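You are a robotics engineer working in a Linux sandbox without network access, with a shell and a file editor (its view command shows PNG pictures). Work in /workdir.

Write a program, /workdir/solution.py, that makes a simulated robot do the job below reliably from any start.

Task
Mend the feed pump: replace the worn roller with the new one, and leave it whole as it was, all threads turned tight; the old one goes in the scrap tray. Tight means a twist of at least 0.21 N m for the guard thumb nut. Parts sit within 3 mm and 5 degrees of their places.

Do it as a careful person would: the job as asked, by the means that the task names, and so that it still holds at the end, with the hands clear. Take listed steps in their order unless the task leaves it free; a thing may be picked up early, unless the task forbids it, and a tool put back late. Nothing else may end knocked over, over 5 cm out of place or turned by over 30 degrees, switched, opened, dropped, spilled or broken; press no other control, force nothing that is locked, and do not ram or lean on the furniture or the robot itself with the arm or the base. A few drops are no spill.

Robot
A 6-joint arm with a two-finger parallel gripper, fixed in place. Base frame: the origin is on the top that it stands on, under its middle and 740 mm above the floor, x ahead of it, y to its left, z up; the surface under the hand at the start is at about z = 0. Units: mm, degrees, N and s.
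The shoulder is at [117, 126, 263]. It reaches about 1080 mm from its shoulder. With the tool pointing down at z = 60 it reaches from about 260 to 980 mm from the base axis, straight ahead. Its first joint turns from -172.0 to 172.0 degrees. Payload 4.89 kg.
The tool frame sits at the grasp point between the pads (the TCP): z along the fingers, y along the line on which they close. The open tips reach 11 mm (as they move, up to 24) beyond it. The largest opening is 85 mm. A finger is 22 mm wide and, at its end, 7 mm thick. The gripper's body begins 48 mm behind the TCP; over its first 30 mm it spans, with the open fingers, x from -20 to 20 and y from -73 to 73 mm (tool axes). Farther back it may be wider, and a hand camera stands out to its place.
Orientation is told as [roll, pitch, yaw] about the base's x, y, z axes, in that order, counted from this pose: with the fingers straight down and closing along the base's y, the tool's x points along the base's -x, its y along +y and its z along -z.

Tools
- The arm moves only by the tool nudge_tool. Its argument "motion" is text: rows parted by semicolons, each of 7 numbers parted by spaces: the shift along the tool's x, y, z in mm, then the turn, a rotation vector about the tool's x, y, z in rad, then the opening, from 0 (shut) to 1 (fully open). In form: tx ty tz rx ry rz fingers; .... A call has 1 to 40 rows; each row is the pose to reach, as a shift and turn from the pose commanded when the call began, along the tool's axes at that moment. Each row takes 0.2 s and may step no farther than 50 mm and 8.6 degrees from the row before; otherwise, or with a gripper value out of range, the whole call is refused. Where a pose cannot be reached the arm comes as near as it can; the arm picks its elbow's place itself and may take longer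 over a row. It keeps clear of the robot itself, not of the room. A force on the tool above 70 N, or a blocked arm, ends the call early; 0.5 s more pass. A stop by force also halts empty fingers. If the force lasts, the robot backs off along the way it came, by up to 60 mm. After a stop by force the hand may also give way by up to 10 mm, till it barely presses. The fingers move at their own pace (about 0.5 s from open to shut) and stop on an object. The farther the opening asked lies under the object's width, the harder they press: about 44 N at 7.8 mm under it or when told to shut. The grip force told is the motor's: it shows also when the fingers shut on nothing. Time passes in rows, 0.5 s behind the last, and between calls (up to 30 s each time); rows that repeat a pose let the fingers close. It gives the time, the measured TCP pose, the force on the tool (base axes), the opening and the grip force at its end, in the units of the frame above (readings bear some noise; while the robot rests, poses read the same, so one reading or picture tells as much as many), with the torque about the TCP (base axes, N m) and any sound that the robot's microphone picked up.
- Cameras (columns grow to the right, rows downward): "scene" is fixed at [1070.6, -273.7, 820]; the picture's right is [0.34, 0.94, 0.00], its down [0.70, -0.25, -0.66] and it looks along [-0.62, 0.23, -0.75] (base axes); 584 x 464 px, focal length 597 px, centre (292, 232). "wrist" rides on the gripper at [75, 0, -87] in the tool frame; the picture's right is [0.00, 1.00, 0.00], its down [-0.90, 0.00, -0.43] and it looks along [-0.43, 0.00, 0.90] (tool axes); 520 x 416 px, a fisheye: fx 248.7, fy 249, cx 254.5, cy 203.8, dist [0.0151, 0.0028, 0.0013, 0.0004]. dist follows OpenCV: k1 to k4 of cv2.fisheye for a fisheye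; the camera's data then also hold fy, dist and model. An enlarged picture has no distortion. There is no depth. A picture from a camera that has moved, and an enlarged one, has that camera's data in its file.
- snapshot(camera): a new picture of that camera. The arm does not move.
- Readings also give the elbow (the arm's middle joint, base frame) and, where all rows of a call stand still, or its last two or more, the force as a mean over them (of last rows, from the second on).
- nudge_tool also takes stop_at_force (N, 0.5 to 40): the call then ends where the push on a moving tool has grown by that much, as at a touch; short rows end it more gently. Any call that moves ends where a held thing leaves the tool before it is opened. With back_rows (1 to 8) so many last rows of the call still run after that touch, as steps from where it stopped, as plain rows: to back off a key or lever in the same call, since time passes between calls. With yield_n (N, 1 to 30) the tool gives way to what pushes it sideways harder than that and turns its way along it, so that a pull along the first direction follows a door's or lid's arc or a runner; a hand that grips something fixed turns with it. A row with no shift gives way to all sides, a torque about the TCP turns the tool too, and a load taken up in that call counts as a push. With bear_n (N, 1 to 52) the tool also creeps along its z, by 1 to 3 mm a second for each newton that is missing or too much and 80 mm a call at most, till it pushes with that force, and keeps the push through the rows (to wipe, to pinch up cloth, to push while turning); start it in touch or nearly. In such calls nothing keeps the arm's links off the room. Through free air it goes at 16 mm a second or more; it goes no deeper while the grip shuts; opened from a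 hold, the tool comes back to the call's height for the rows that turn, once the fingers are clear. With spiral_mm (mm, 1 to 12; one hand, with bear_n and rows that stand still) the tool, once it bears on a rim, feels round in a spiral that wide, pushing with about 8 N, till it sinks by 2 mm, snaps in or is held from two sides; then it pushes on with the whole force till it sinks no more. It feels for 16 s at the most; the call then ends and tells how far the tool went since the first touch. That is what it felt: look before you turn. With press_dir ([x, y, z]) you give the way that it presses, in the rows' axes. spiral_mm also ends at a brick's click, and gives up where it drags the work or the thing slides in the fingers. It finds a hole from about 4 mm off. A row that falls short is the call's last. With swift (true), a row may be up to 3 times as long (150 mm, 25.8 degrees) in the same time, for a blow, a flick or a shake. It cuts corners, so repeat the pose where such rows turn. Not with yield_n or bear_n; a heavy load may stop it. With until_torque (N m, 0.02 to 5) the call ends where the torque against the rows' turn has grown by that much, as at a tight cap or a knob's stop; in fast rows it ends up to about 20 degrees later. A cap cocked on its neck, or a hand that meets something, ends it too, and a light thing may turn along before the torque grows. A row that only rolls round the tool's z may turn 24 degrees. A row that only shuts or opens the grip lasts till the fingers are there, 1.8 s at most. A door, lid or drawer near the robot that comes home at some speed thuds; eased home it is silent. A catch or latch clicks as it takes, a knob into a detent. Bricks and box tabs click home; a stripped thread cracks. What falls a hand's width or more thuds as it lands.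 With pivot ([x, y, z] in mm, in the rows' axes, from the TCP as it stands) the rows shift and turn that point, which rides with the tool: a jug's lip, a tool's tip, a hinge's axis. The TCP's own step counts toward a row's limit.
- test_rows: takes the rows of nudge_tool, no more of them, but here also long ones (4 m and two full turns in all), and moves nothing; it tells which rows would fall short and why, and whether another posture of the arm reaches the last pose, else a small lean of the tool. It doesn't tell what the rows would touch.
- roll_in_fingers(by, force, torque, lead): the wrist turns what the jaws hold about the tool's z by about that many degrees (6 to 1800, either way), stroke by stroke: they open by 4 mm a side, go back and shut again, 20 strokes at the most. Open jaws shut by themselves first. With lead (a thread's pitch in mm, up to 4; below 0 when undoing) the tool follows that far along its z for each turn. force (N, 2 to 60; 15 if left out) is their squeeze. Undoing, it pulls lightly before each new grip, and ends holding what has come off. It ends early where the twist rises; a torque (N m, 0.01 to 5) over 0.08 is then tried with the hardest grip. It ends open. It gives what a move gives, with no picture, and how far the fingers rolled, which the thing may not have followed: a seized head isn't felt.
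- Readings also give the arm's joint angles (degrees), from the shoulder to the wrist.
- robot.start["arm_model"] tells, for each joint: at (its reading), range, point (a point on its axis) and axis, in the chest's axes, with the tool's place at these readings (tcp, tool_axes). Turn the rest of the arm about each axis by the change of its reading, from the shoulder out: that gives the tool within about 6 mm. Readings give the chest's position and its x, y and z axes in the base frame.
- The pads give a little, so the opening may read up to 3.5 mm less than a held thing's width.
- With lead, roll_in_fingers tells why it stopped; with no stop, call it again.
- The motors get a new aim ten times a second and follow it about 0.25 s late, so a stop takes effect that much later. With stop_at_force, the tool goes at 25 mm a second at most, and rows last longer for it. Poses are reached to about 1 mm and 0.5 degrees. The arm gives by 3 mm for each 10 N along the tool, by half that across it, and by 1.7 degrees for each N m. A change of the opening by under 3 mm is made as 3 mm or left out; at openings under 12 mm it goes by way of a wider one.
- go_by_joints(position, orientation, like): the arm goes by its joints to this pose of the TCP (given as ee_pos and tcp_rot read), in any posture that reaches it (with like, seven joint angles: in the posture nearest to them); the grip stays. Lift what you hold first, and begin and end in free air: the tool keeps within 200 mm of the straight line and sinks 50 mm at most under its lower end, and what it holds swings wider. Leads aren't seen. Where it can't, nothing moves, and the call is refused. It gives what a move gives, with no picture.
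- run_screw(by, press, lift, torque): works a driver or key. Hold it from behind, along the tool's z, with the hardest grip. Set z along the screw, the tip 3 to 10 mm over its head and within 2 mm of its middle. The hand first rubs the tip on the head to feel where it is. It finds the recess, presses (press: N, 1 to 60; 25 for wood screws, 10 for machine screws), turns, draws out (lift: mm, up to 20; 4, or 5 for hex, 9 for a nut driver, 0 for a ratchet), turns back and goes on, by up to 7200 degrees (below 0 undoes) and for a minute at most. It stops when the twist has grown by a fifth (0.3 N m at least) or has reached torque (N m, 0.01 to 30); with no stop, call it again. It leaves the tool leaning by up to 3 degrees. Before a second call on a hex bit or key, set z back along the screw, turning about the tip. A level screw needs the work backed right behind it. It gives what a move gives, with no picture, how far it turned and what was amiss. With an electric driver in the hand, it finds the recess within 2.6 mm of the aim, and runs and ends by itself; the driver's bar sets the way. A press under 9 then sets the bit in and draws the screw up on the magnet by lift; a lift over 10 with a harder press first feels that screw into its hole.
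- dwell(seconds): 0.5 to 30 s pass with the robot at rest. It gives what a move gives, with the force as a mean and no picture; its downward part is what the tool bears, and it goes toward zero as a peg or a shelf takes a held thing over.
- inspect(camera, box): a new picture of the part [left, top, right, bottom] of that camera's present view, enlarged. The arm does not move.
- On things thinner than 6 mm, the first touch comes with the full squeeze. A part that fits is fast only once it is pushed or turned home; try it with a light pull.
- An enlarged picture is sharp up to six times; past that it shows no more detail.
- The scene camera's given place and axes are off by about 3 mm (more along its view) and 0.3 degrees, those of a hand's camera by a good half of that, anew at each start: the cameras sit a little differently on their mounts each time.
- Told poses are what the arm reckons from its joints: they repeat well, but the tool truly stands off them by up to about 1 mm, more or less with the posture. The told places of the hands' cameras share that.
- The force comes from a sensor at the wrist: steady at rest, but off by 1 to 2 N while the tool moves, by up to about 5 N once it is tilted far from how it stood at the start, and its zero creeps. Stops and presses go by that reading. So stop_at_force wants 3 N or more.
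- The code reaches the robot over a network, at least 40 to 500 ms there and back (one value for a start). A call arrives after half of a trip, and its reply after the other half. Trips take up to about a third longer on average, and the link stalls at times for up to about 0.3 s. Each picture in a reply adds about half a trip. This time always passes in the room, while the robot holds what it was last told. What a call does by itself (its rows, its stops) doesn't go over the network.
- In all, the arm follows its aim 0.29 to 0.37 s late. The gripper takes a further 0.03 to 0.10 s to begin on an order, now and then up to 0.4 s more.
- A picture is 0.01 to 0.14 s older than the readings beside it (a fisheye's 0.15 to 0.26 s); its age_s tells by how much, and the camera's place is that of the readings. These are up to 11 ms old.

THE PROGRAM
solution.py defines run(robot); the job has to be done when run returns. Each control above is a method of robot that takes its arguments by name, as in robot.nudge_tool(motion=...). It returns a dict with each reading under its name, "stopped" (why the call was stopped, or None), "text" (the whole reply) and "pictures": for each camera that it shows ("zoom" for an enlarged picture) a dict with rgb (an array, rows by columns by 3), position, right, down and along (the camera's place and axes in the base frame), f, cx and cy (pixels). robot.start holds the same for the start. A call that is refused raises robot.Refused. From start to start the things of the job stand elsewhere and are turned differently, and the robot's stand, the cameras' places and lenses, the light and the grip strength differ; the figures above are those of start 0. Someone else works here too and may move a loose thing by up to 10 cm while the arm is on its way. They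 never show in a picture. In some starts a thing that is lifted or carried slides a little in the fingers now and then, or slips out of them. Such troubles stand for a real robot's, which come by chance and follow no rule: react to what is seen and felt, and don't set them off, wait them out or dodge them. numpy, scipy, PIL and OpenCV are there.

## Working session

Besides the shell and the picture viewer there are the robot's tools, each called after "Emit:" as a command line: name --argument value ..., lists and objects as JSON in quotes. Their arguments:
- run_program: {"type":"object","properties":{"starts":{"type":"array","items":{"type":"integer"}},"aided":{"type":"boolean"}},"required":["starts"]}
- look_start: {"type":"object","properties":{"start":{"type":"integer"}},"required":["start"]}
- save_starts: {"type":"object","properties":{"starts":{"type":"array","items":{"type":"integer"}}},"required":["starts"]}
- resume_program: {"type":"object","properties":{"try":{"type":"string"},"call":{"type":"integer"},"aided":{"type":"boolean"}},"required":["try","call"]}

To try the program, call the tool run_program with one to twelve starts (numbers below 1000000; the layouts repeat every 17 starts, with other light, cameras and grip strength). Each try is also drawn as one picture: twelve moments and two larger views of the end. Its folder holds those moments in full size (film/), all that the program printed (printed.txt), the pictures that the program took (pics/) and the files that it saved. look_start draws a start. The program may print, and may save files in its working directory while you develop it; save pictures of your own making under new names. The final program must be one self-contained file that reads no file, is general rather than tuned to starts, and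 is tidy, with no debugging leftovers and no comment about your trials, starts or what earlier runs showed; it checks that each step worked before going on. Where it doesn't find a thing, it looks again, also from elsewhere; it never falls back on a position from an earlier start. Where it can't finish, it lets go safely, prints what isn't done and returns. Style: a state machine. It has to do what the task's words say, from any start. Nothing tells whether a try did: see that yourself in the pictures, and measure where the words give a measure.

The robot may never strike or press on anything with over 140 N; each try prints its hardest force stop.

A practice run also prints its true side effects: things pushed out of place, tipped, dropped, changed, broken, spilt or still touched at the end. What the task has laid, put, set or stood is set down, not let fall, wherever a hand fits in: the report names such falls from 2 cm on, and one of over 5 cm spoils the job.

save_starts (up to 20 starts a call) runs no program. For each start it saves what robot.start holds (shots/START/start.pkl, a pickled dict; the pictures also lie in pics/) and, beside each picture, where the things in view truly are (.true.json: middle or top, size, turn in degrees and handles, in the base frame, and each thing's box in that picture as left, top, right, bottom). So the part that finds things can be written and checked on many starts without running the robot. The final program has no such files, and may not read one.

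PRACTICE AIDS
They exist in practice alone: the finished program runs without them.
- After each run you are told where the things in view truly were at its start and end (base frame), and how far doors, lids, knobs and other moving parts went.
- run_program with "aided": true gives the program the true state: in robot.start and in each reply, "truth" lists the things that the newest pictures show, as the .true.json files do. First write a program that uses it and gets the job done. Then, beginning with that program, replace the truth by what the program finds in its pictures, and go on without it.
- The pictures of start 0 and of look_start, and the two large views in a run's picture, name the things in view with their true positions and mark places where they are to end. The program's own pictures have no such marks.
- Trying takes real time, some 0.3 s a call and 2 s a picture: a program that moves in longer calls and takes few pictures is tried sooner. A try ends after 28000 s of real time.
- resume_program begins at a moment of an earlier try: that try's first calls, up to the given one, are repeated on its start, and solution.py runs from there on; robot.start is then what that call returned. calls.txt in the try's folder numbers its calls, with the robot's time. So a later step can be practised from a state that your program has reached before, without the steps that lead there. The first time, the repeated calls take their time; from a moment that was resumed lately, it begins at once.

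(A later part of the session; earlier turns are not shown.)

View /tmp/ends.png

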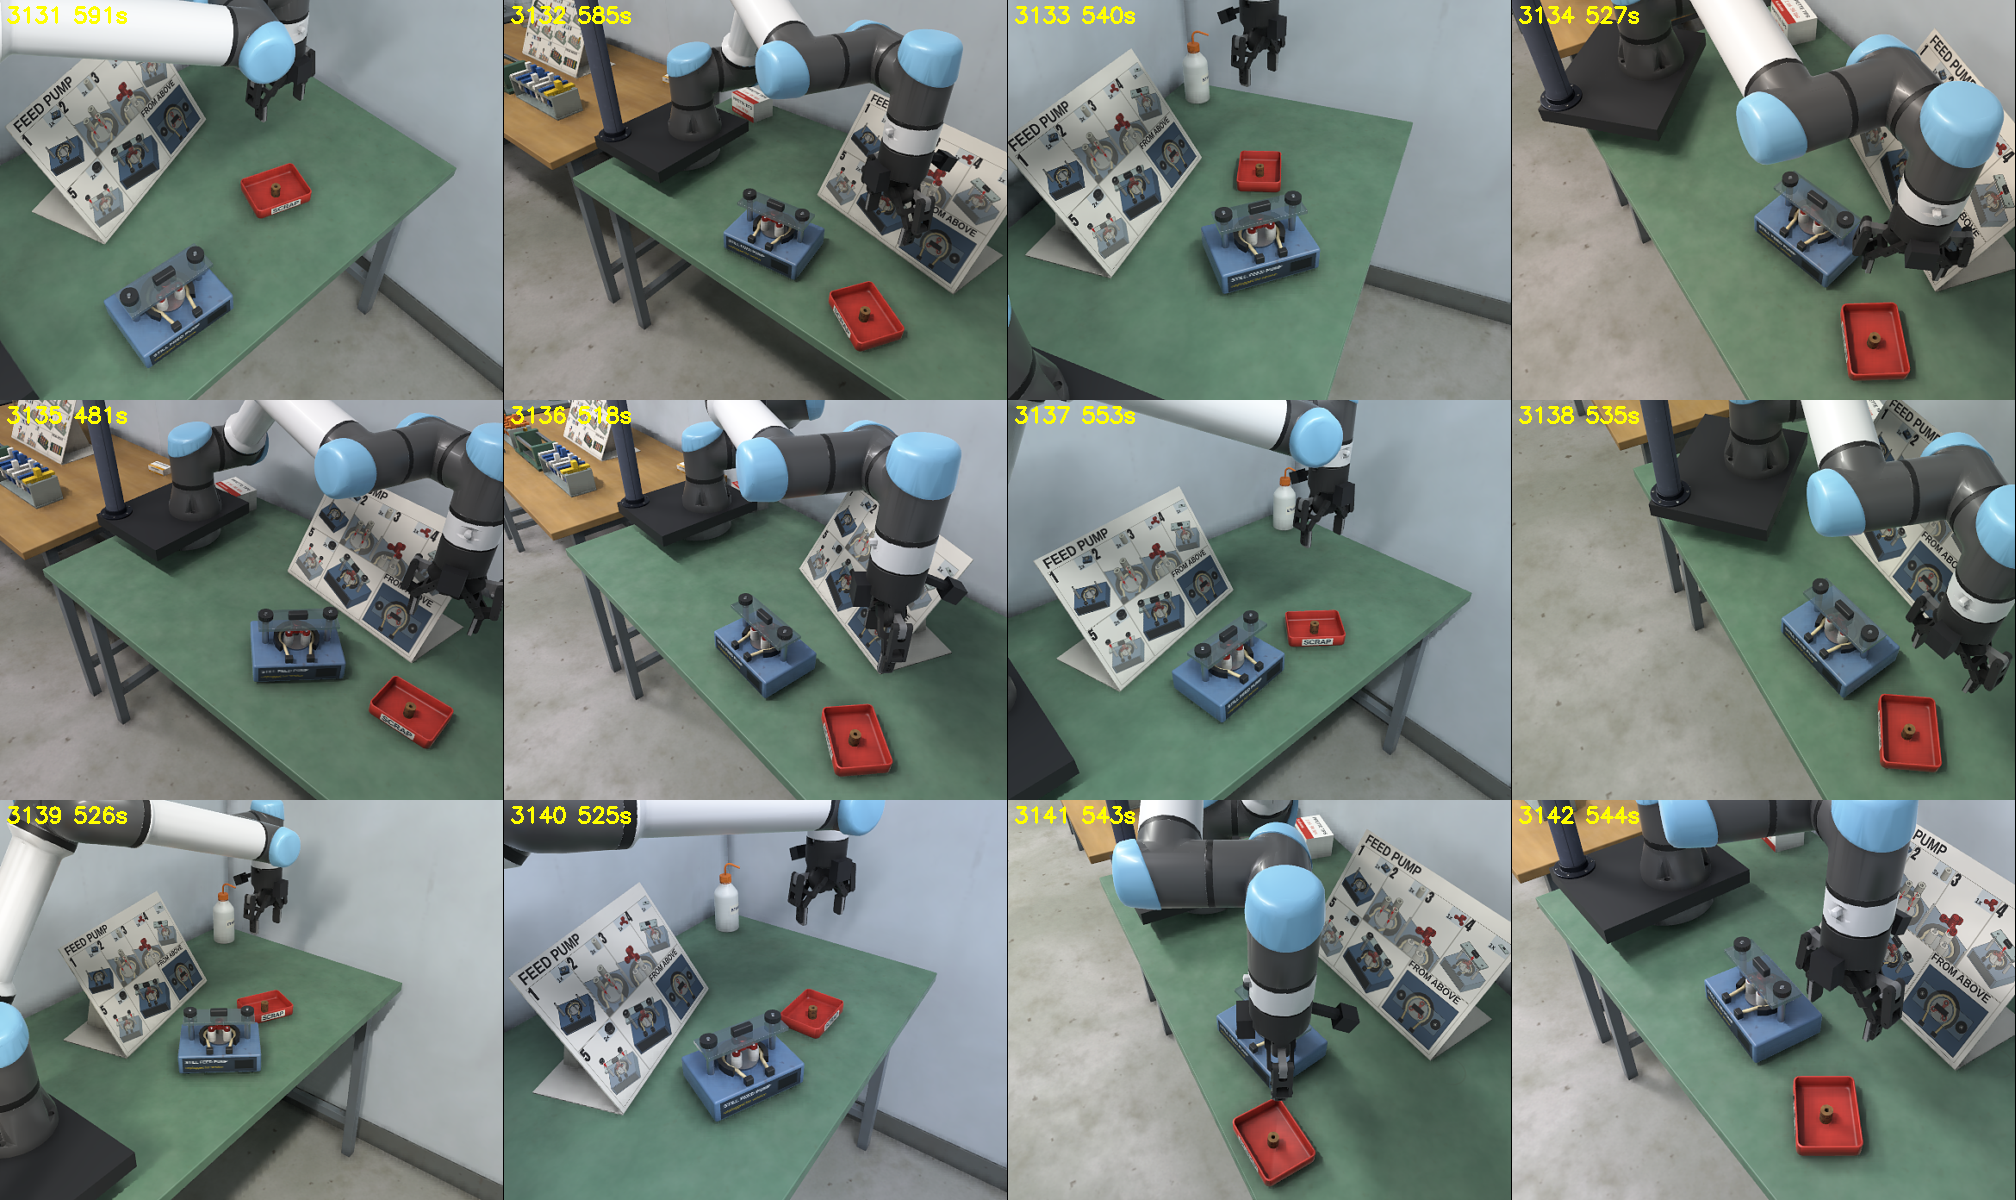

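Emit:
run_program --starts '[3143,3144,3145,3146,3147,3148,3149,3150,3151,3152,3153,3164]'

```text
start 3143: the program ran to its end; ended at 483 s after 265 calls; force stops 0; side effects: none; picture: runs/061_start3143/film.png
truly, at the start (base frame, mm): feed pump drive middle [544.0, -217.0, 69.0], turned -14.0 degrees; roller middle [549.0, -196.0, 73.0], turned -14.0 degrees; roller middle [524.0, -222.0, 73.0], turned -14.0 degrees; roller middle [336.0, -363.0, 13.0], turned -148.0 degrees; rotor spider middle [545.0, -212.0, 97.0], turned -14.0 degrees; rotor guard middle [544.0, -217.0, 125.0], turned -14.0 degrees; guard thumb nut middle [480.0, -200.0, 128.0], turned -14.0 degrees; guard thumb nut middle [608.0, -233.0, 128.0], turned -14.0 degrees; worn roller middle [559.0, -231.0, 73.0], turned -14.0 degrees; scrap tray inside top [792.0, -256.0, 4.0], turned 4.0 degrees
truly, at the end (base frame, mm): feed pump drive middle [544.0, -216.0, 69.0], turned -14.0 degrees; roller middle [549.0, -196.0, 73.0], turned -14.0 degrees; roller middle [523.0, -222.0, 73.0], turned -14.0 degrees; roller middle [559.0, -231.0, 73.0], turned -115.0 degrees; rotor spider middle [545.0, -211.0, 97.0], turned -14.0 degrees; rotor guard middle [543.0, -217.0, 124.0], turned -14.0 degrees; guard thumb nut middle [480.0, -200.0, 128.0], turned -176.0 degrees; guard thumb nut middle [608.0, -232.0, 128.0], turned -14.0 degrees; worn roller middle [792.0, -256.0, 17.0], turned -11.0 degrees; scrap tray inside top [792.0, -256.0, 4.0], turned 4.0 degrees; scrap tray middle [792.0, -256.0, 15.0], turned 4.0 degrees
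the thumb nut 1 is tight: 0.63 N m
the thumb nut 2 is tight: 0.44 N m
The pump is mended.

start 3144: the program ran to its end; ended at 536 s after 317 calls; force stops 0; side effects: none; picture: runs/061_start3144/film.png
truly, at the start (base frame, mm): feed pump drive middle [442.0, 1.0, 69.0], turned -14.0 degrees; roller middle [447.0, 22.0, 73.0], turned -14.0 degrees; roller middle [422.0, -5.0, 73.0], turned -14.0 degrees; roller middle [267.0, -139.0, 13.0], turned 140.0 degrees; rotor spider middle [443.0, 6.0, 97.0], turned -14.0 degrees; rotor guard middle [442.0, 1.0, 125.0], turned -14.0 degrees; guard thumb nut middle [378.0, 17.0, 128.0], turned -14.0 degrees; guard thumb nut middle [506.0, -14.0, 128.0], turned -14.0 degrees; worn roller middle [457.0, -13.0, 73.0], turned -14.0 degrees; scrap tray inside top [731.0, -31.0, 4.0], turned 21.0 degrees; scrap tray middle [731.0, -31.0, 15.0], turned 21.0 degrees; feed pump leaflet middle [601.0, 258.0, 133.0], turned 11.0 degrees
truly, at the end (base frame, mm): feed pump drive middle [442.0, 2.0, 69.0], turned -14.0 degrees; roller middle [447.0, 22.0, 73.0], turned -14.0 degrees; roller middle [422.0, -4.0, 73.0], turned -14.0 degrees; roller middle [457.0, -13.0, 73.0], turned 127.0 degrees; rotor spider middle [443.0, 7.0, 97.0], turned -13.0 degrees; rotor guard middle [442.0, 1.0, 124.0], turned -14.0 degrees; guard thumb nut middle [378.0, 17.0, 128.0], turned -139.0 degrees; guard thumb nut middle [506.0, -14.0, 128.0], turned -85.0 degrees; worn roller middle [732.0, -31.0, 17.0], turned -13.0 degrees; scrap tray inside top [731.0, -31.0, 4.0], turned 21.0 degrees; scrap tray middle [731.0, -31.0, 15.0], turned 21.0 degrees; feed pump leaflet middle [601.0, 258.0, 133.0], turned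 11.0 degrees
the thumb nut 1 is tight: 0.46 N m
the thumb nut 2 is tight: 0.41 N m
The pump is mended.

start 3145: the program ran to its end; ended at 595 s after 344 calls; force stops 0; side effects: none; picture: runs/061_start3145/film.png
truly, at the start (base frame, mm): feed pump drive middle [472.0, -46.0, 69.0], turned 53.0 degrees; roller middle [455.0, -33.0, 73.0], turned 53.0 degrees; roller middle [469.0, -66.0, 73.0], turned 53.0 degrees; roller middle [219.0, -200.0, 13.0], turned 17.0 degrees; rotor spider middle [467.0, -42.0, 97.0], turned 53.0 degrees; rotor guard middle [472.0, -46.0, 125.0], turned 53.0 degrees; guard thumb nut middle [432.0, -98.0, 128.0], turned 53.0 degrees; guard thumb nut middle [512.0, 7.0, 128.0], turned 53.0 degrees; worn roller middle [491.0, -38.0, 73.0], turned 53.0 degrees; scrap tray inside top [721.0, 2.0, 4.0], turned -151.0 degrees; feed pump leaflet middle [558.0, 235.0, 133.0], turned 13.0 degrees
truly, at the end (base frame, mm): feed pump drive middle [471.0, -45.0, 69.0], turned 52.0 degrees; roller middle [454.0, -33.0, 73.0], turned 52.0 degrees; roller middle [468.0, -66.0, 73.0], turned 52.0 degrees; roller middle [491.0, -38.0, 73.0], turned -110.0 degrees; rotor spider middle [467.0, -42.0, 97.0], turned 52.0 degrees; rotor guard middle [472.0, -46.0, 124.0], turned 52.0 degrees; guard thumb nut middle [431.0, -98.0, 128.0], turned 117.0 degrees; guard thumb nut middle [511.0, 7.0, 128.0], turned -14.0 degrees; worn roller middle [721.0, 2.0, 17.0], turned 57.0 degrees; scrap tray inside top [721.0, 2.0, 4.0], turned -151.0 degrees; scrap tray middle [721.0, 2.0, 15.0], turned -151.0 degrees; feed pump leaflet middle [558.0, 235.0, 133.0], turned 13.0 degrees
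the guard is not where it was
the thumb nut 1 is tight: 0.48 N m
the thumb nut 2 is tight: 0.49 N m
The pump is mended.

start 3146: the program ran to its end; ended at 518 s after 263 calls; force stops 0; side effects: none; picture: runs/061_start3146/film.png
truly, at the start (base frame, mm): feed pump drive middle [499.0, -277.0, 69.0], turned -7.0 degrees; roller middle [501.0, -257.0, 73.0], turned -7.0 degrees; roller middle [480.0, -286.0, 73.0], turned -7.0 degrees; roller middle [387.0, -437.0, 13.0], turned 141.0 degrees; rotor spider middle [500.0, -272.0, 97.0], turned -7.0 degrees; rotor guard middle [499.0, -277.0, 125.0], turned -7.0 degrees; guard thumb nut middle [433.0, -269.0, 128.0], turned -7.0 degrees; guard thumb nut middle [564.0, -286.0, 128.0], turned -7.0 degrees; worn roller middle [516.0, -290.0, 73.0], turned -7.0 degrees; scrap tray inside top [652.0, -436.0, 4.0], turned -21.0 degrees; feed pump leaflet middle [653.0, -34.0, 133.0], turned -43.0 degrees; scrap tray middle [652.0, -436.0, 15.0], turned -21.0 degrees
truly, at the end (base frame, mm): feed pump drive middle [499.0, -277.0, 69.0], turned -7.0 degrees; roller middle [502.0, -256.0, 73.0], turned -7.0 degrees; roller middle [480.0, -285.0, 73.0], turned -7.0 degrees; roller middle [516.0, -290.0, 73.0], turned 165.0 degrees; rotor spider middle [500.0, -272.0, 97.0], turned -7.0 degrees; rotor guard middle [499.0, -277.0, 124.0], turned -7.0 degrees; guard thumb nut middle [433.0, -269.0, 128.0], turned 78.0 degrees; guard thumb nut middle [564.0, -285.0, 128.0], turned -144.0 degrees; worn roller middle [653.0, -436.0, 17.0], turned -8.0 degrees; scrap tray inside top [652.0, -436.0, 4.0], turned -21.0 degrees; scrap tray middle [652.0, -436.0, 15.0], turned -21.0 degrees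; feed pump leaflet middle [653.0, -34.0, 133.0], turned -43.0 degrees
the thumb nut 1 is tight: 0.53 N m
the thumb nut 2 is tight: 0.44 N m
The pump is mended.

start 3147: the program ran to its end; ended at 525 s after 283 calls; force stops 0; side effects: none; picture: runs/061_start3147/film.png
truly, at the start (base frame, mm): feed pump drive middle [570.0, -153.0, 69.0], turned 50.0 degrees; roller middle [554.0, -139.0, 73.0], turned 50.0 degrees; roller middle [567.0, -173.0, 73.0], turned 50.0 degrees; roller middle [326.0, -37.0, 13.0], turned 36.0 degrees; rotor spider middle [566.0, -149.0, 97.0], turned 50.0 degrees; rotor guard middle [570.0, -153.0, 125.0], turned 50.0 degrees; guard thumb nut middle [528.0, -203.0, 128.0], turned 50.0 degrees; guard thumb nut middle [612.0, -102.0, 128.0], turned 50.0 degrees; worn roller middle [590.0, -145.0, 73.0], turned 50.0 degrees; scrap tray inside top [793.0, -205.0, 4.0], turned -7.0 degrees
truly, at the end (base frame, mm): feed pump drive middle [569.0, -152.0, 69.0], turned 50.0 degrees; roller middle [553.0, -139.0, 73.0], turned 50.0 degrees; roller middle [566.0, -173.0, 73.0], turned 50.0 degrees; roller middle [589.0, -145.0, 73.0], turned -48.0 degrees; rotor spider middle [565.0, -149.0, 97.0], turned 50.0 degrees; rotor guard middle [569.0, -152.0, 124.0], turned 50.0 degrees; guard thumb nut middle [527.0, -203.0, 128.0], turned -170.0 degrees; guard thumb nut middle [612.0, -101.0, 128.0], turned 161.0 degrees; worn roller middle [792.0, -204.0, 17.0], turned 58.0 degrees; scrap tray inside top [793.0, -205.0, 4.0], turned -7.0 degrees; scrap tray middle [793.0, -205.0, 15.0], turned -7.0 degrees
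the thumb nut 1 is tight: 0.45 N m
the thumb nut 2 is tight: 0.51 N m
The pump is mended.

start 3148: the program ran to its end; ended at 525 s after 281 calls; force stops 0; side effects: none; picture: runs/061_start3148/film.png
truly, at the start (base frame, mm): feed pump drive middle [410.0, -203.0, 69.0], turned -4.0 degrees; roller middle [411.0, -182.0, 73.0], turned -4.0 degrees; roller middle [391.0, -212.0, 73.0], turned -4.0 degrees; roller middle [548.0, -118.0, 13.0], turned 121.0 degrees; rotor spider middle [410.0, -197.0, 97.0], turned -4.0 degrees; rotor guard middle [410.0, -203.0, 125.0], turned -4.0 degrees; guard thumb nut middle [344.0, -198.0, 128.0], turned -4.0 degrees; guard thumb nut middle [476.0, -207.0, 128.0], turned -4.0 degrees; worn roller middle [427.0, -214.0, 73.0], turned -4.0 degrees; scrap tray inside top [754.0, -127.0, 4.0], turned -18.0 degrees
truly, at the end (base frame, mm): feed pump drive middle [410.0, -202.0, 69.0], turned -4.0 degrees; roller middle [411.0, -181.0, 73.0], turned -4.0 degrees; roller middle [391.0, -211.0, 73.0], turned -4.0 degrees; roller middle [427.0, -214.0, 73.0], turned 75.0 degrees; rotor spider middle [410.0, -197.0, 97.0], turned -4.0 degrees; rotor guard middle [411.0, -203.0, 124.0], turned -4.0 degrees; guard thumb nut middle [344.0, -197.0, 128.0], turned 139.0 degrees; guard thumb nut middle [476.0, -207.0, 128.0], turned -47.0 degrees; worn roller middle [755.0, -129.0, 17.0], turned 22.0 degrees; scrap tray inside top [754.0, -127.0, 4.0], turned -18.0 degrees; scrap tray middle [754.0, -127.0, 15.0], turned -18.0 degrees; feed pump leaflet middle [565.0, 177.0, 133.0], turned 21.0 degrees
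the thumb nut 1 is tight: 0.48 N m
the thumb nut 2 is tight: 0.49 N m
The pump is mended.

start 3149: the program ran to its end; ended at 623 s after 317 calls; force stops 0; side effects: none; picture: runs/061_start3149/film.png
truly, at the start (base frame, mm): feed pump drive middle [472.0, -157.0, 69.0], turned 8.0 degrees; roller middle [469.0, -136.0, 73.0], turned 8.0 degrees; roller middle [456.0, -170.0, 73.0], turned 8.0 degrees; roller middle [273.0, -120.0, 13.0], turned -9.0 degrees; rotor spider middle [471.0, -152.0, 97.0], turned 8.0 degrees; rotor guard middle [472.0, -157.0, 125.0], turned 8.0 degrees; guard thumb nut middle [407.0, -166.0, 128.0], turned 8.0 degrees; guard thumb nut middle [538.0, -149.0, 128.0], turned 8.0 degrees; worn roller middle [492.0, -165.0, 73.0], turned 8.0 degrees; scrap tray inside top [735.0, -202.0, 4.0], turned -32.0 degrees; feed pump leaflet middle [667.0, 117.0, 133.0], turned -14.0 degrees
truly, at the end (base frame, mm): feed pump drive middle [472.0, -157.0, 69.0], turned 7.0 degrees; roller middle [469.0, -136.0, 73.0], turned 7.0 degrees; roller middle [455.0, -169.0, 73.0], turned 7.0 degrees; roller middle [491.0, -165.0, 73.0], turned 12.0 degrees; rotor spider middle [471.0, -152.0, 97.0], turned 7.0 degrees; rotor guard middle [471.0, -157.0, 124.0], turned 7.0 degrees; guard thumb nut middle [406.0, -165.0, 128.0], turned 151.0 degrees; guard thumb nut middle [537.0, -148.0, 128.0], turned 30.0 degrees; worn roller middle [735.0, -203.0, 17.0], turned 12.0 degrees; scrap tray inside top [735.0, -202.0, 4.0], turned -32.0 degrees; scrap tray middle [735.0, -202.0, 15.0], turned -32.0 degrees; feed pump leaflet middle [667.0, 117.0, 133.0], turned -14.0 degrees
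the thumb nut 1 is tight: 0.50 N m
the thumb nut 2 is tight: 0.51 N m
The pump is mended.

start 3150: the program ran to its end; ended at 946 s after 641 calls; force stops 0; side effects: none; picture: runs/061_start3150/film.png
truly, at the start (base frame, mm): feed pump drive middle [520.0, -151.0, 69.0], turned -48.0 degrees; roller middle [500.0, -144.0, 73.0], turned -48.0 degrees; roller middle [324.0, -273.0, 13.0], turned 86.0 degrees; rotor spider middle [524.0, -147.0, 97.0], turned -48.0 degrees; rotor guard middle [520.0, -151.0, 125.0], turned -48.0 degrees; guard thumb nut middle [475.0, -102.0, 128.0], turned -48.0 degrees; guard thumb nut middle [564.0, -200.0, 128.0], turned -48.0 degrees; worn roller middle [524.0, -171.0, 73.0], turned -48.0 degrees; scrap tray inside top [773.0, -50.0, 4.0], turned 19.0 degrees
truly, at the end (base frame, mm): feed pump drive middle [519.0, -151.0, 69.0], turned -47.0 degrees; roller middle [535.0, -136.0, 73.0], turned -47.0 degrees; roller middle [499.0, -144.0, 73.0], turned -47.0 degrees; roller middle [524.0, -171.0, 73.0], turned 119.0 degrees; rotor spider middle [523.0, -147.0, 97.0], turned -47.0 degrees; rotor guard middle [519.0, -150.0, 124.0], turned -47.0 degrees; guard thumb nut middle [475.0, -102.0, 128.0], turned -167.0 degrees; guard thumb nut middle [564.0, -199.0, 128.0], turned 77.0 degrees; worn roller middle [774.0, -51.0, 17.0], turned -27.0 degrees; scrap tray inside top [773.0, -50.0, 4.0], turned 19.0 degrees; scrap tray middle [773.0, -50.0, 15.0], turned 19.0 degrees; feed pump leaflet middle [571.0, 193.0, 133.0], turned 4.0 degrees
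the guard has left the fingers
the guard has left the fingers
the thumb nut 1 is tight: 0.56 N m
the thumb nut 2 is tight: 0.40 N m
The pump is mended.

start 3151: the program ran to its end; ended at 562 s after 274 calls; force stops 0; side effects: none; picture: runs/061_start3151/film.png
truly, at the start (base frame, mm): feed pump drive middle [508.0, -342.0, 69.0], turned -31.0 degrees; roller middle [519.0, -324.0, 73.0], turned -31.0 degrees; roller middle [487.0, -342.0, 73.0], turned -31.0 degrees; roller middle [347.0, -367.0, 13.0], turned 90.0 degrees; rotor spider middle [511.0, -338.0, 97.0], turned -31.0 degrees; rotor guard middle [508.0, -342.0, 125.0], turned -31.0 degrees; guard thumb nut middle [452.0, -308.0, 128.0], turned -31.0 degrees; guard thumb nut middle [565.0, -377.0, 128.0], turned -31.0 degrees; worn roller middle [519.0, -361.0, 73.0], turned -31.0 degrees; scrap tray inside top [650.0, -536.0, 4.0], turned -75.0 degrees; feed pump leaflet middle [730.0, -177.0, 133.0], turned -60.0 degrees
truly, at the end (base frame, mm): feed pump drive middle [508.0, -342.0, 69.0], turned -31.0 degrees; roller middle [519.0, -324.0, 73.0], turned -31.0 degrees; roller middle [487.0, -342.0, 73.0], turned -31.0 degrees; roller middle [518.0, -360.0, 73.0], turned 29.0 degrees; rotor spider middle [511.0, -338.0, 97.0], turned -31.0 degrees; rotor guard middle [509.0, -343.0, 124.0], turned -32.0 degrees; guard thumb nut middle [452.0, -308.0, 128.0], turned 63.0 degrees; guard thumb nut middle [565.0, -376.0, 128.0], turned -113.0 degrees; worn roller middle [650.0, -537.0, 17.0], turned -37.0 degrees; scrap tray inside top [650.0, -536.0, 4.0], turned -75.0 degrees; scrap tray middle [650.0, -536.0, 15.0], turned -75.0 degrees; feed pump leaflet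 middle [730.0, -177.0, 133.0], turned -60.0 degrees
the thumb nut 1 is tight: 0.43 N m
the thumb nut 2 is tight: 0.43 N m
The pump is mended.

start 3152: the program ran to its end; ended at 901 s after 430 calls; force stops 0; side effects: none; picture: runs/061_start3152/film.png
truly, at the start (base frame, mm): feed pump drive middle [588.0, -188.0, 69.0], turned 46.0 degrees; roller middle [573.0, -173.0, 73.0], turned 46.0 degrees; roller middle [583.0, -208.0, 73.0], turned 46.0 degrees; roller middle [314.0, -175.0, 13.0], turned 67.0 degrees; rotor spider middle [584.0, -184.0, 97.0], turned 46.0 degrees; rotor guard middle [588.0, -188.0, 125.0], turned 46.0 degrees; guard thumb nut middle [542.0, -235.0, 128.0], turned 46.0 degrees; guard thumb nut middle [634.0, -141.0, 128.0], turned 46.0 degrees; worn roller middle [608.0, -182.0, 73.0], turned 46.0 degrees; scrap tray inside top [847.0, -154.0, 4.0], turned 0.0 degrees; feed pump leaflet middle [594.0, 106.0, 133.0], turned -10.0 degrees
truly, at the end (base frame, mm): feed pump drive middle [587.0, -188.0, 69.0], turned 46.0 degrees; roller middle [572.0, -173.0, 73.0], turned 46.0 degrees; roller middle [582.0, -208.0, 73.0], turned 46.0 degrees; roller middle [607.0, -182.0, 73.0], turned 97.0 degrees; rotor spider middle [584.0, -184.0, 97.0], turned 46.0 degrees; rotor guard middle [587.0, -188.0, 124.0], turned 46.0 degrees; guard thumb nut middle [541.0, -235.0, 128.0], turned 177.0 degrees; guard thumb nut middle [633.0, -140.0, 128.0], turned -49.0 degrees; worn roller middle [847.0, -155.0, 17.0], turned 58.0 degrees; scrap tray inside top [847.0, -154.0, 4.0], turned 0.0 degrees; scrap tray middle [847.0, -154.0, 15.0], turned 0.0 degrees; feed pump leaflet middle [594.0, 106.0, 133.0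], turned -10.0 degrees
the guard has left the fingers
the guard has left the fingers
the spider is not where it was
the spider has left the fingers
the thumb nut 1 is tight: 0.40 N m
the thumb nut 2 is tight: 0.47 N m
The pump is mended.

start 3153: the program ran to its end; ended at 558 s after 288 calls; force stops 0; side effects: none; picture: runs/061_start3153/film.png
truly, at the start (base frame, mm): feed pump drive middle [608.0, -243.0, 69.0], turned -3.0 degrees; roller middle [609.0, -222.0, 73.0], turned -3.0 degrees; roller middle [589.0, -252.0, 73.0], turned -3.0 degrees; roller middle [247.0, -315.0, 13.0], turned -167.0 degrees; rotor spider middle [608.0, -238.0, 97.0], turned -3.0 degrees; rotor guard middle [608.0, -243.0, 125.0], turned -3.0 degrees; guard thumb nut middle [542.0, -239.0, 128.0], turned -3.0 degrees; guard thumb nut middle [674.0, -247.0, 128.0], turned -3.0 degrees; worn roller middle [625.0, -255.0, 73.0], turned -3.0 degrees; scrap tray inside top [877.0, -256.0, 4.0], turned -35.0 degrees; feed pump leaflet middle [641.0, 81.0, 133.0], turned -21.0 degrees
truly, at the end (base frame, mm): feed pump drive middle [607.0, -243.0, 69.0], turned -4.0 degrees; roller middle [609.0, -222.0, 73.0], turned -4.0 degrees; roller middle [588.0, -252.0, 73.0], turned -4.0 degrees; roller middle [625.0, -255.0, 73.0], turned -126.0 degrees; rotor spider middle [608.0, -238.0, 97.0], turned -3.0 degrees; rotor guard middle [608.0, -244.0, 124.0], turned -4.0 degrees; guard thumb nut middle [541.0, -239.0, 128.0], turned -173.0 degrees; guard thumb nut middle [673.0, -247.0, 128.0], turned 107.0 degrees; worn roller middle [877.0, -257.0, 17.0], turned 9.0 degrees; scrap tray inside top [877.0, -256.0, 4.0], turned -35.0 degrees; scrap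 tray middle [877.0, -256.0, 15.0], turned -35.0 degrees; feed pump leaflet middle [641.0, 81.0, 133.0], turned -21.0 degrees
the thumb nut 1 is tight: 0.56 N m
the thumb nut 2 is tight: 0.56 N m
The pump is mended.

start 3164: the program ran to its end; ended at 528 s after 297 calls; force stops 0; side effects: none; picture: runs/061_start3164/film.png
truly, at the start (base frame, mm): feed pump drive middle [570.0, -153.0, 69.0], turned 50.0 degrees; roller middle [554.0, -139.0, 73.0], turned 50.0 degrees; roller middle [567.0, -173.0, 73.0], turned 50.0 degrees; roller middle [326.0, -37.0, 13.0], turned 36.0 degrees; rotor spider middle [566.0, -149.0, 97.0], turned 50.0 degrees; rotor guard middle [570.0, -153.0, 125.0], turned 50.0 degrees; guard thumb nut middle [528.0, -203.0, 128.0], turned 50.0 degrees; guard thumb nut middle [612.0, -102.0, 128.0], turned 50.0 degrees; worn roller middle [590.0, -145.0, 73.0], turned 50.0 degrees; scrap tray inside top [793.0, -205.0, 4.0], turned -7.0 degrees; feed pump leaflet middle [512.0, 127.0, 133.0], turned 4.0 degrees
truly, at the end (base frame, mm): feed pump drive middle [570.0, -152.0, 69.0], turned 50.0 degrees; roller middle [553.0, -139.0, 73.0], turned 50.0 degrees; roller middle [566.0, -173.0, 73.0], turned 50.0 degrees; roller middle [589.0, -145.0, 73.0], turned 145.0 degrees; rotor spider middle [566.0, -149.0, 97.0], turned 50.0 degrees; rotor guard middle [569.0, -153.0, 124.0], turned 51.0 degrees; guard thumb nut middle [528.0, -203.0, 128.0], turned -170.0 degrees; guard thumb nut middle [612.0, -101.0, 128.0], turned 161.0 degrees; worn roller middle [793.0, -206.0, 17.0], turned 52.0 degrees; scrap tray inside top [793.0, -205.0, 4.0], turned -7.0 degrees; scrap tray middle [793.0, -205.0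, 15.0], turned -7.0 degrees
the thumb nut 1 is tight: 0.40 N m
the thumb nut 2 is tight: 0.42 N m
The pump is mended.
```

```bash
cd /workdir; python3 - <<'E'
import cv2, glob, numpy as np
tiles=[]
for s in [*range(3143,3154),3164]:
    f=sorted(glob.glob('runs/061_start%d/film/*.png'%s))[-1]
    i=cv2.imread(f)[:, 68:572].copy()
    cv2.putText(i,'%d %s'%(s,f.split('_')[-1][:-4]),(6,22),0,0.7,(0,255,255),2)
    tiles.append(i)
cv2.imwrite('/tmp/ends2.png',np.vstack([np.hstack(tiles[k:k+4]) for k in range(0,12,4)]))
E
md5sum solution.py keep/v027.py runs/061_start3164/solution.py; python3 dev/lint.py; cat runs/060_start*/printed.txt runs/061_start*/printed.txt | sed 's/tight: .*/tight/' | sort | uniq -c; cat runs/060_start*/printed.txt runs/061_start*/printed.txt | grep -o '0\.[0-9]* N m' | sort | sed -n '1p;$p'; grep -l "not where" runs/06[01]_start*/printed.txt
```

```text
7dc5943bef49b4985151fd0a0e744264  solution.py
7dc5943bef49b4985151fd0a0e744264  keep/v027.py
7dc5943bef49b4985151fd0a0e744264  runs/061_start3164/solution.py
     24 The pump is mended.
      4 the guard has left the fingers
      3 the guard is not where it was
      1 the new roller is not where it was
      1 the spider has left the fingers
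      1 the spider is not where it was
     24 the thumb nut 1 is tight
     24 the thumb nut 2 is tight
0.40 N m
0.63 N m
runs/060_start3131/printed.txt
runs/060_start3136/printed.txt
runs/060_start3142/printed.txt
runs/061_start3145/printed.txt
runs/061_start3152/printed.txt
```

View /tmp/ends2.png

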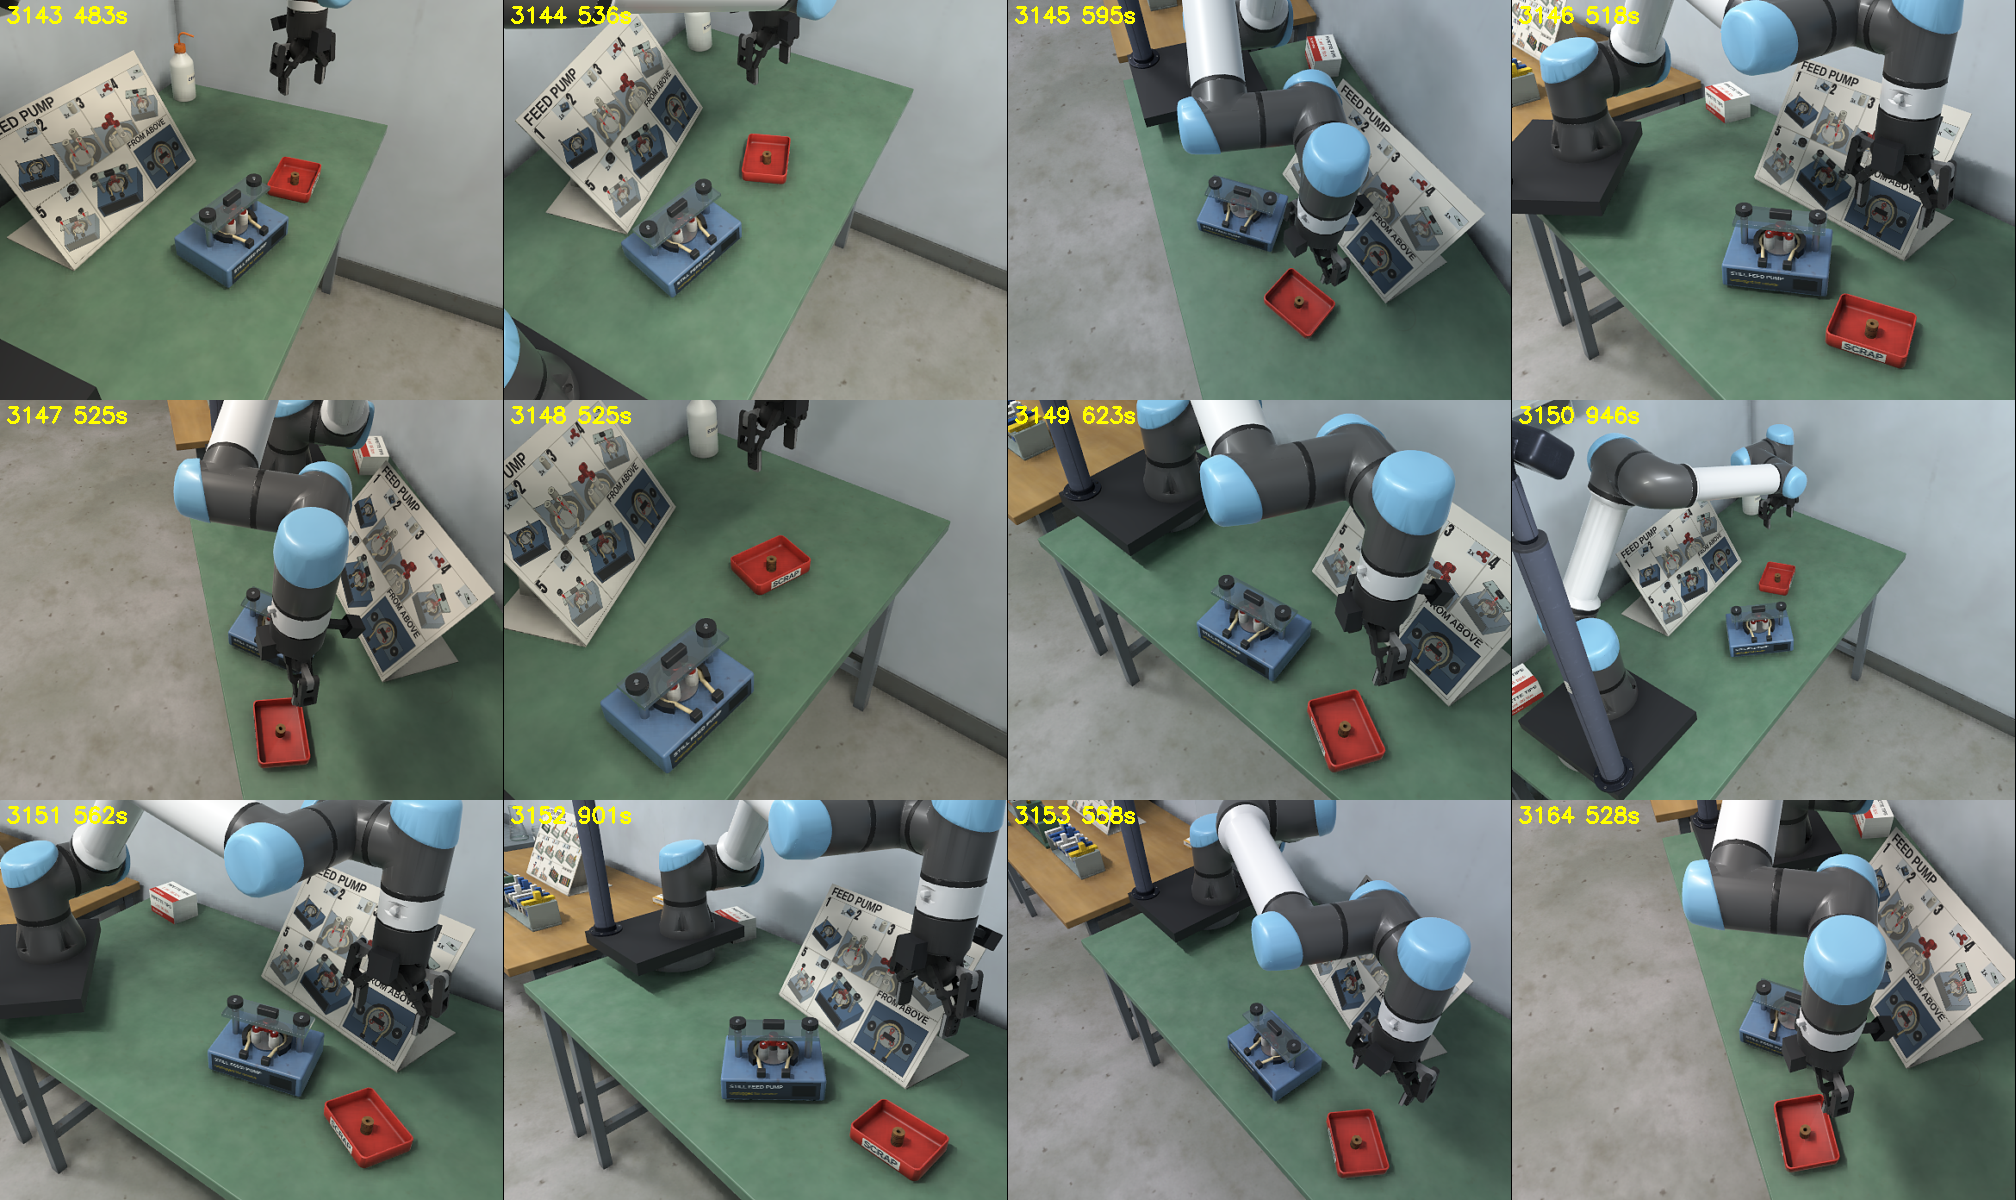

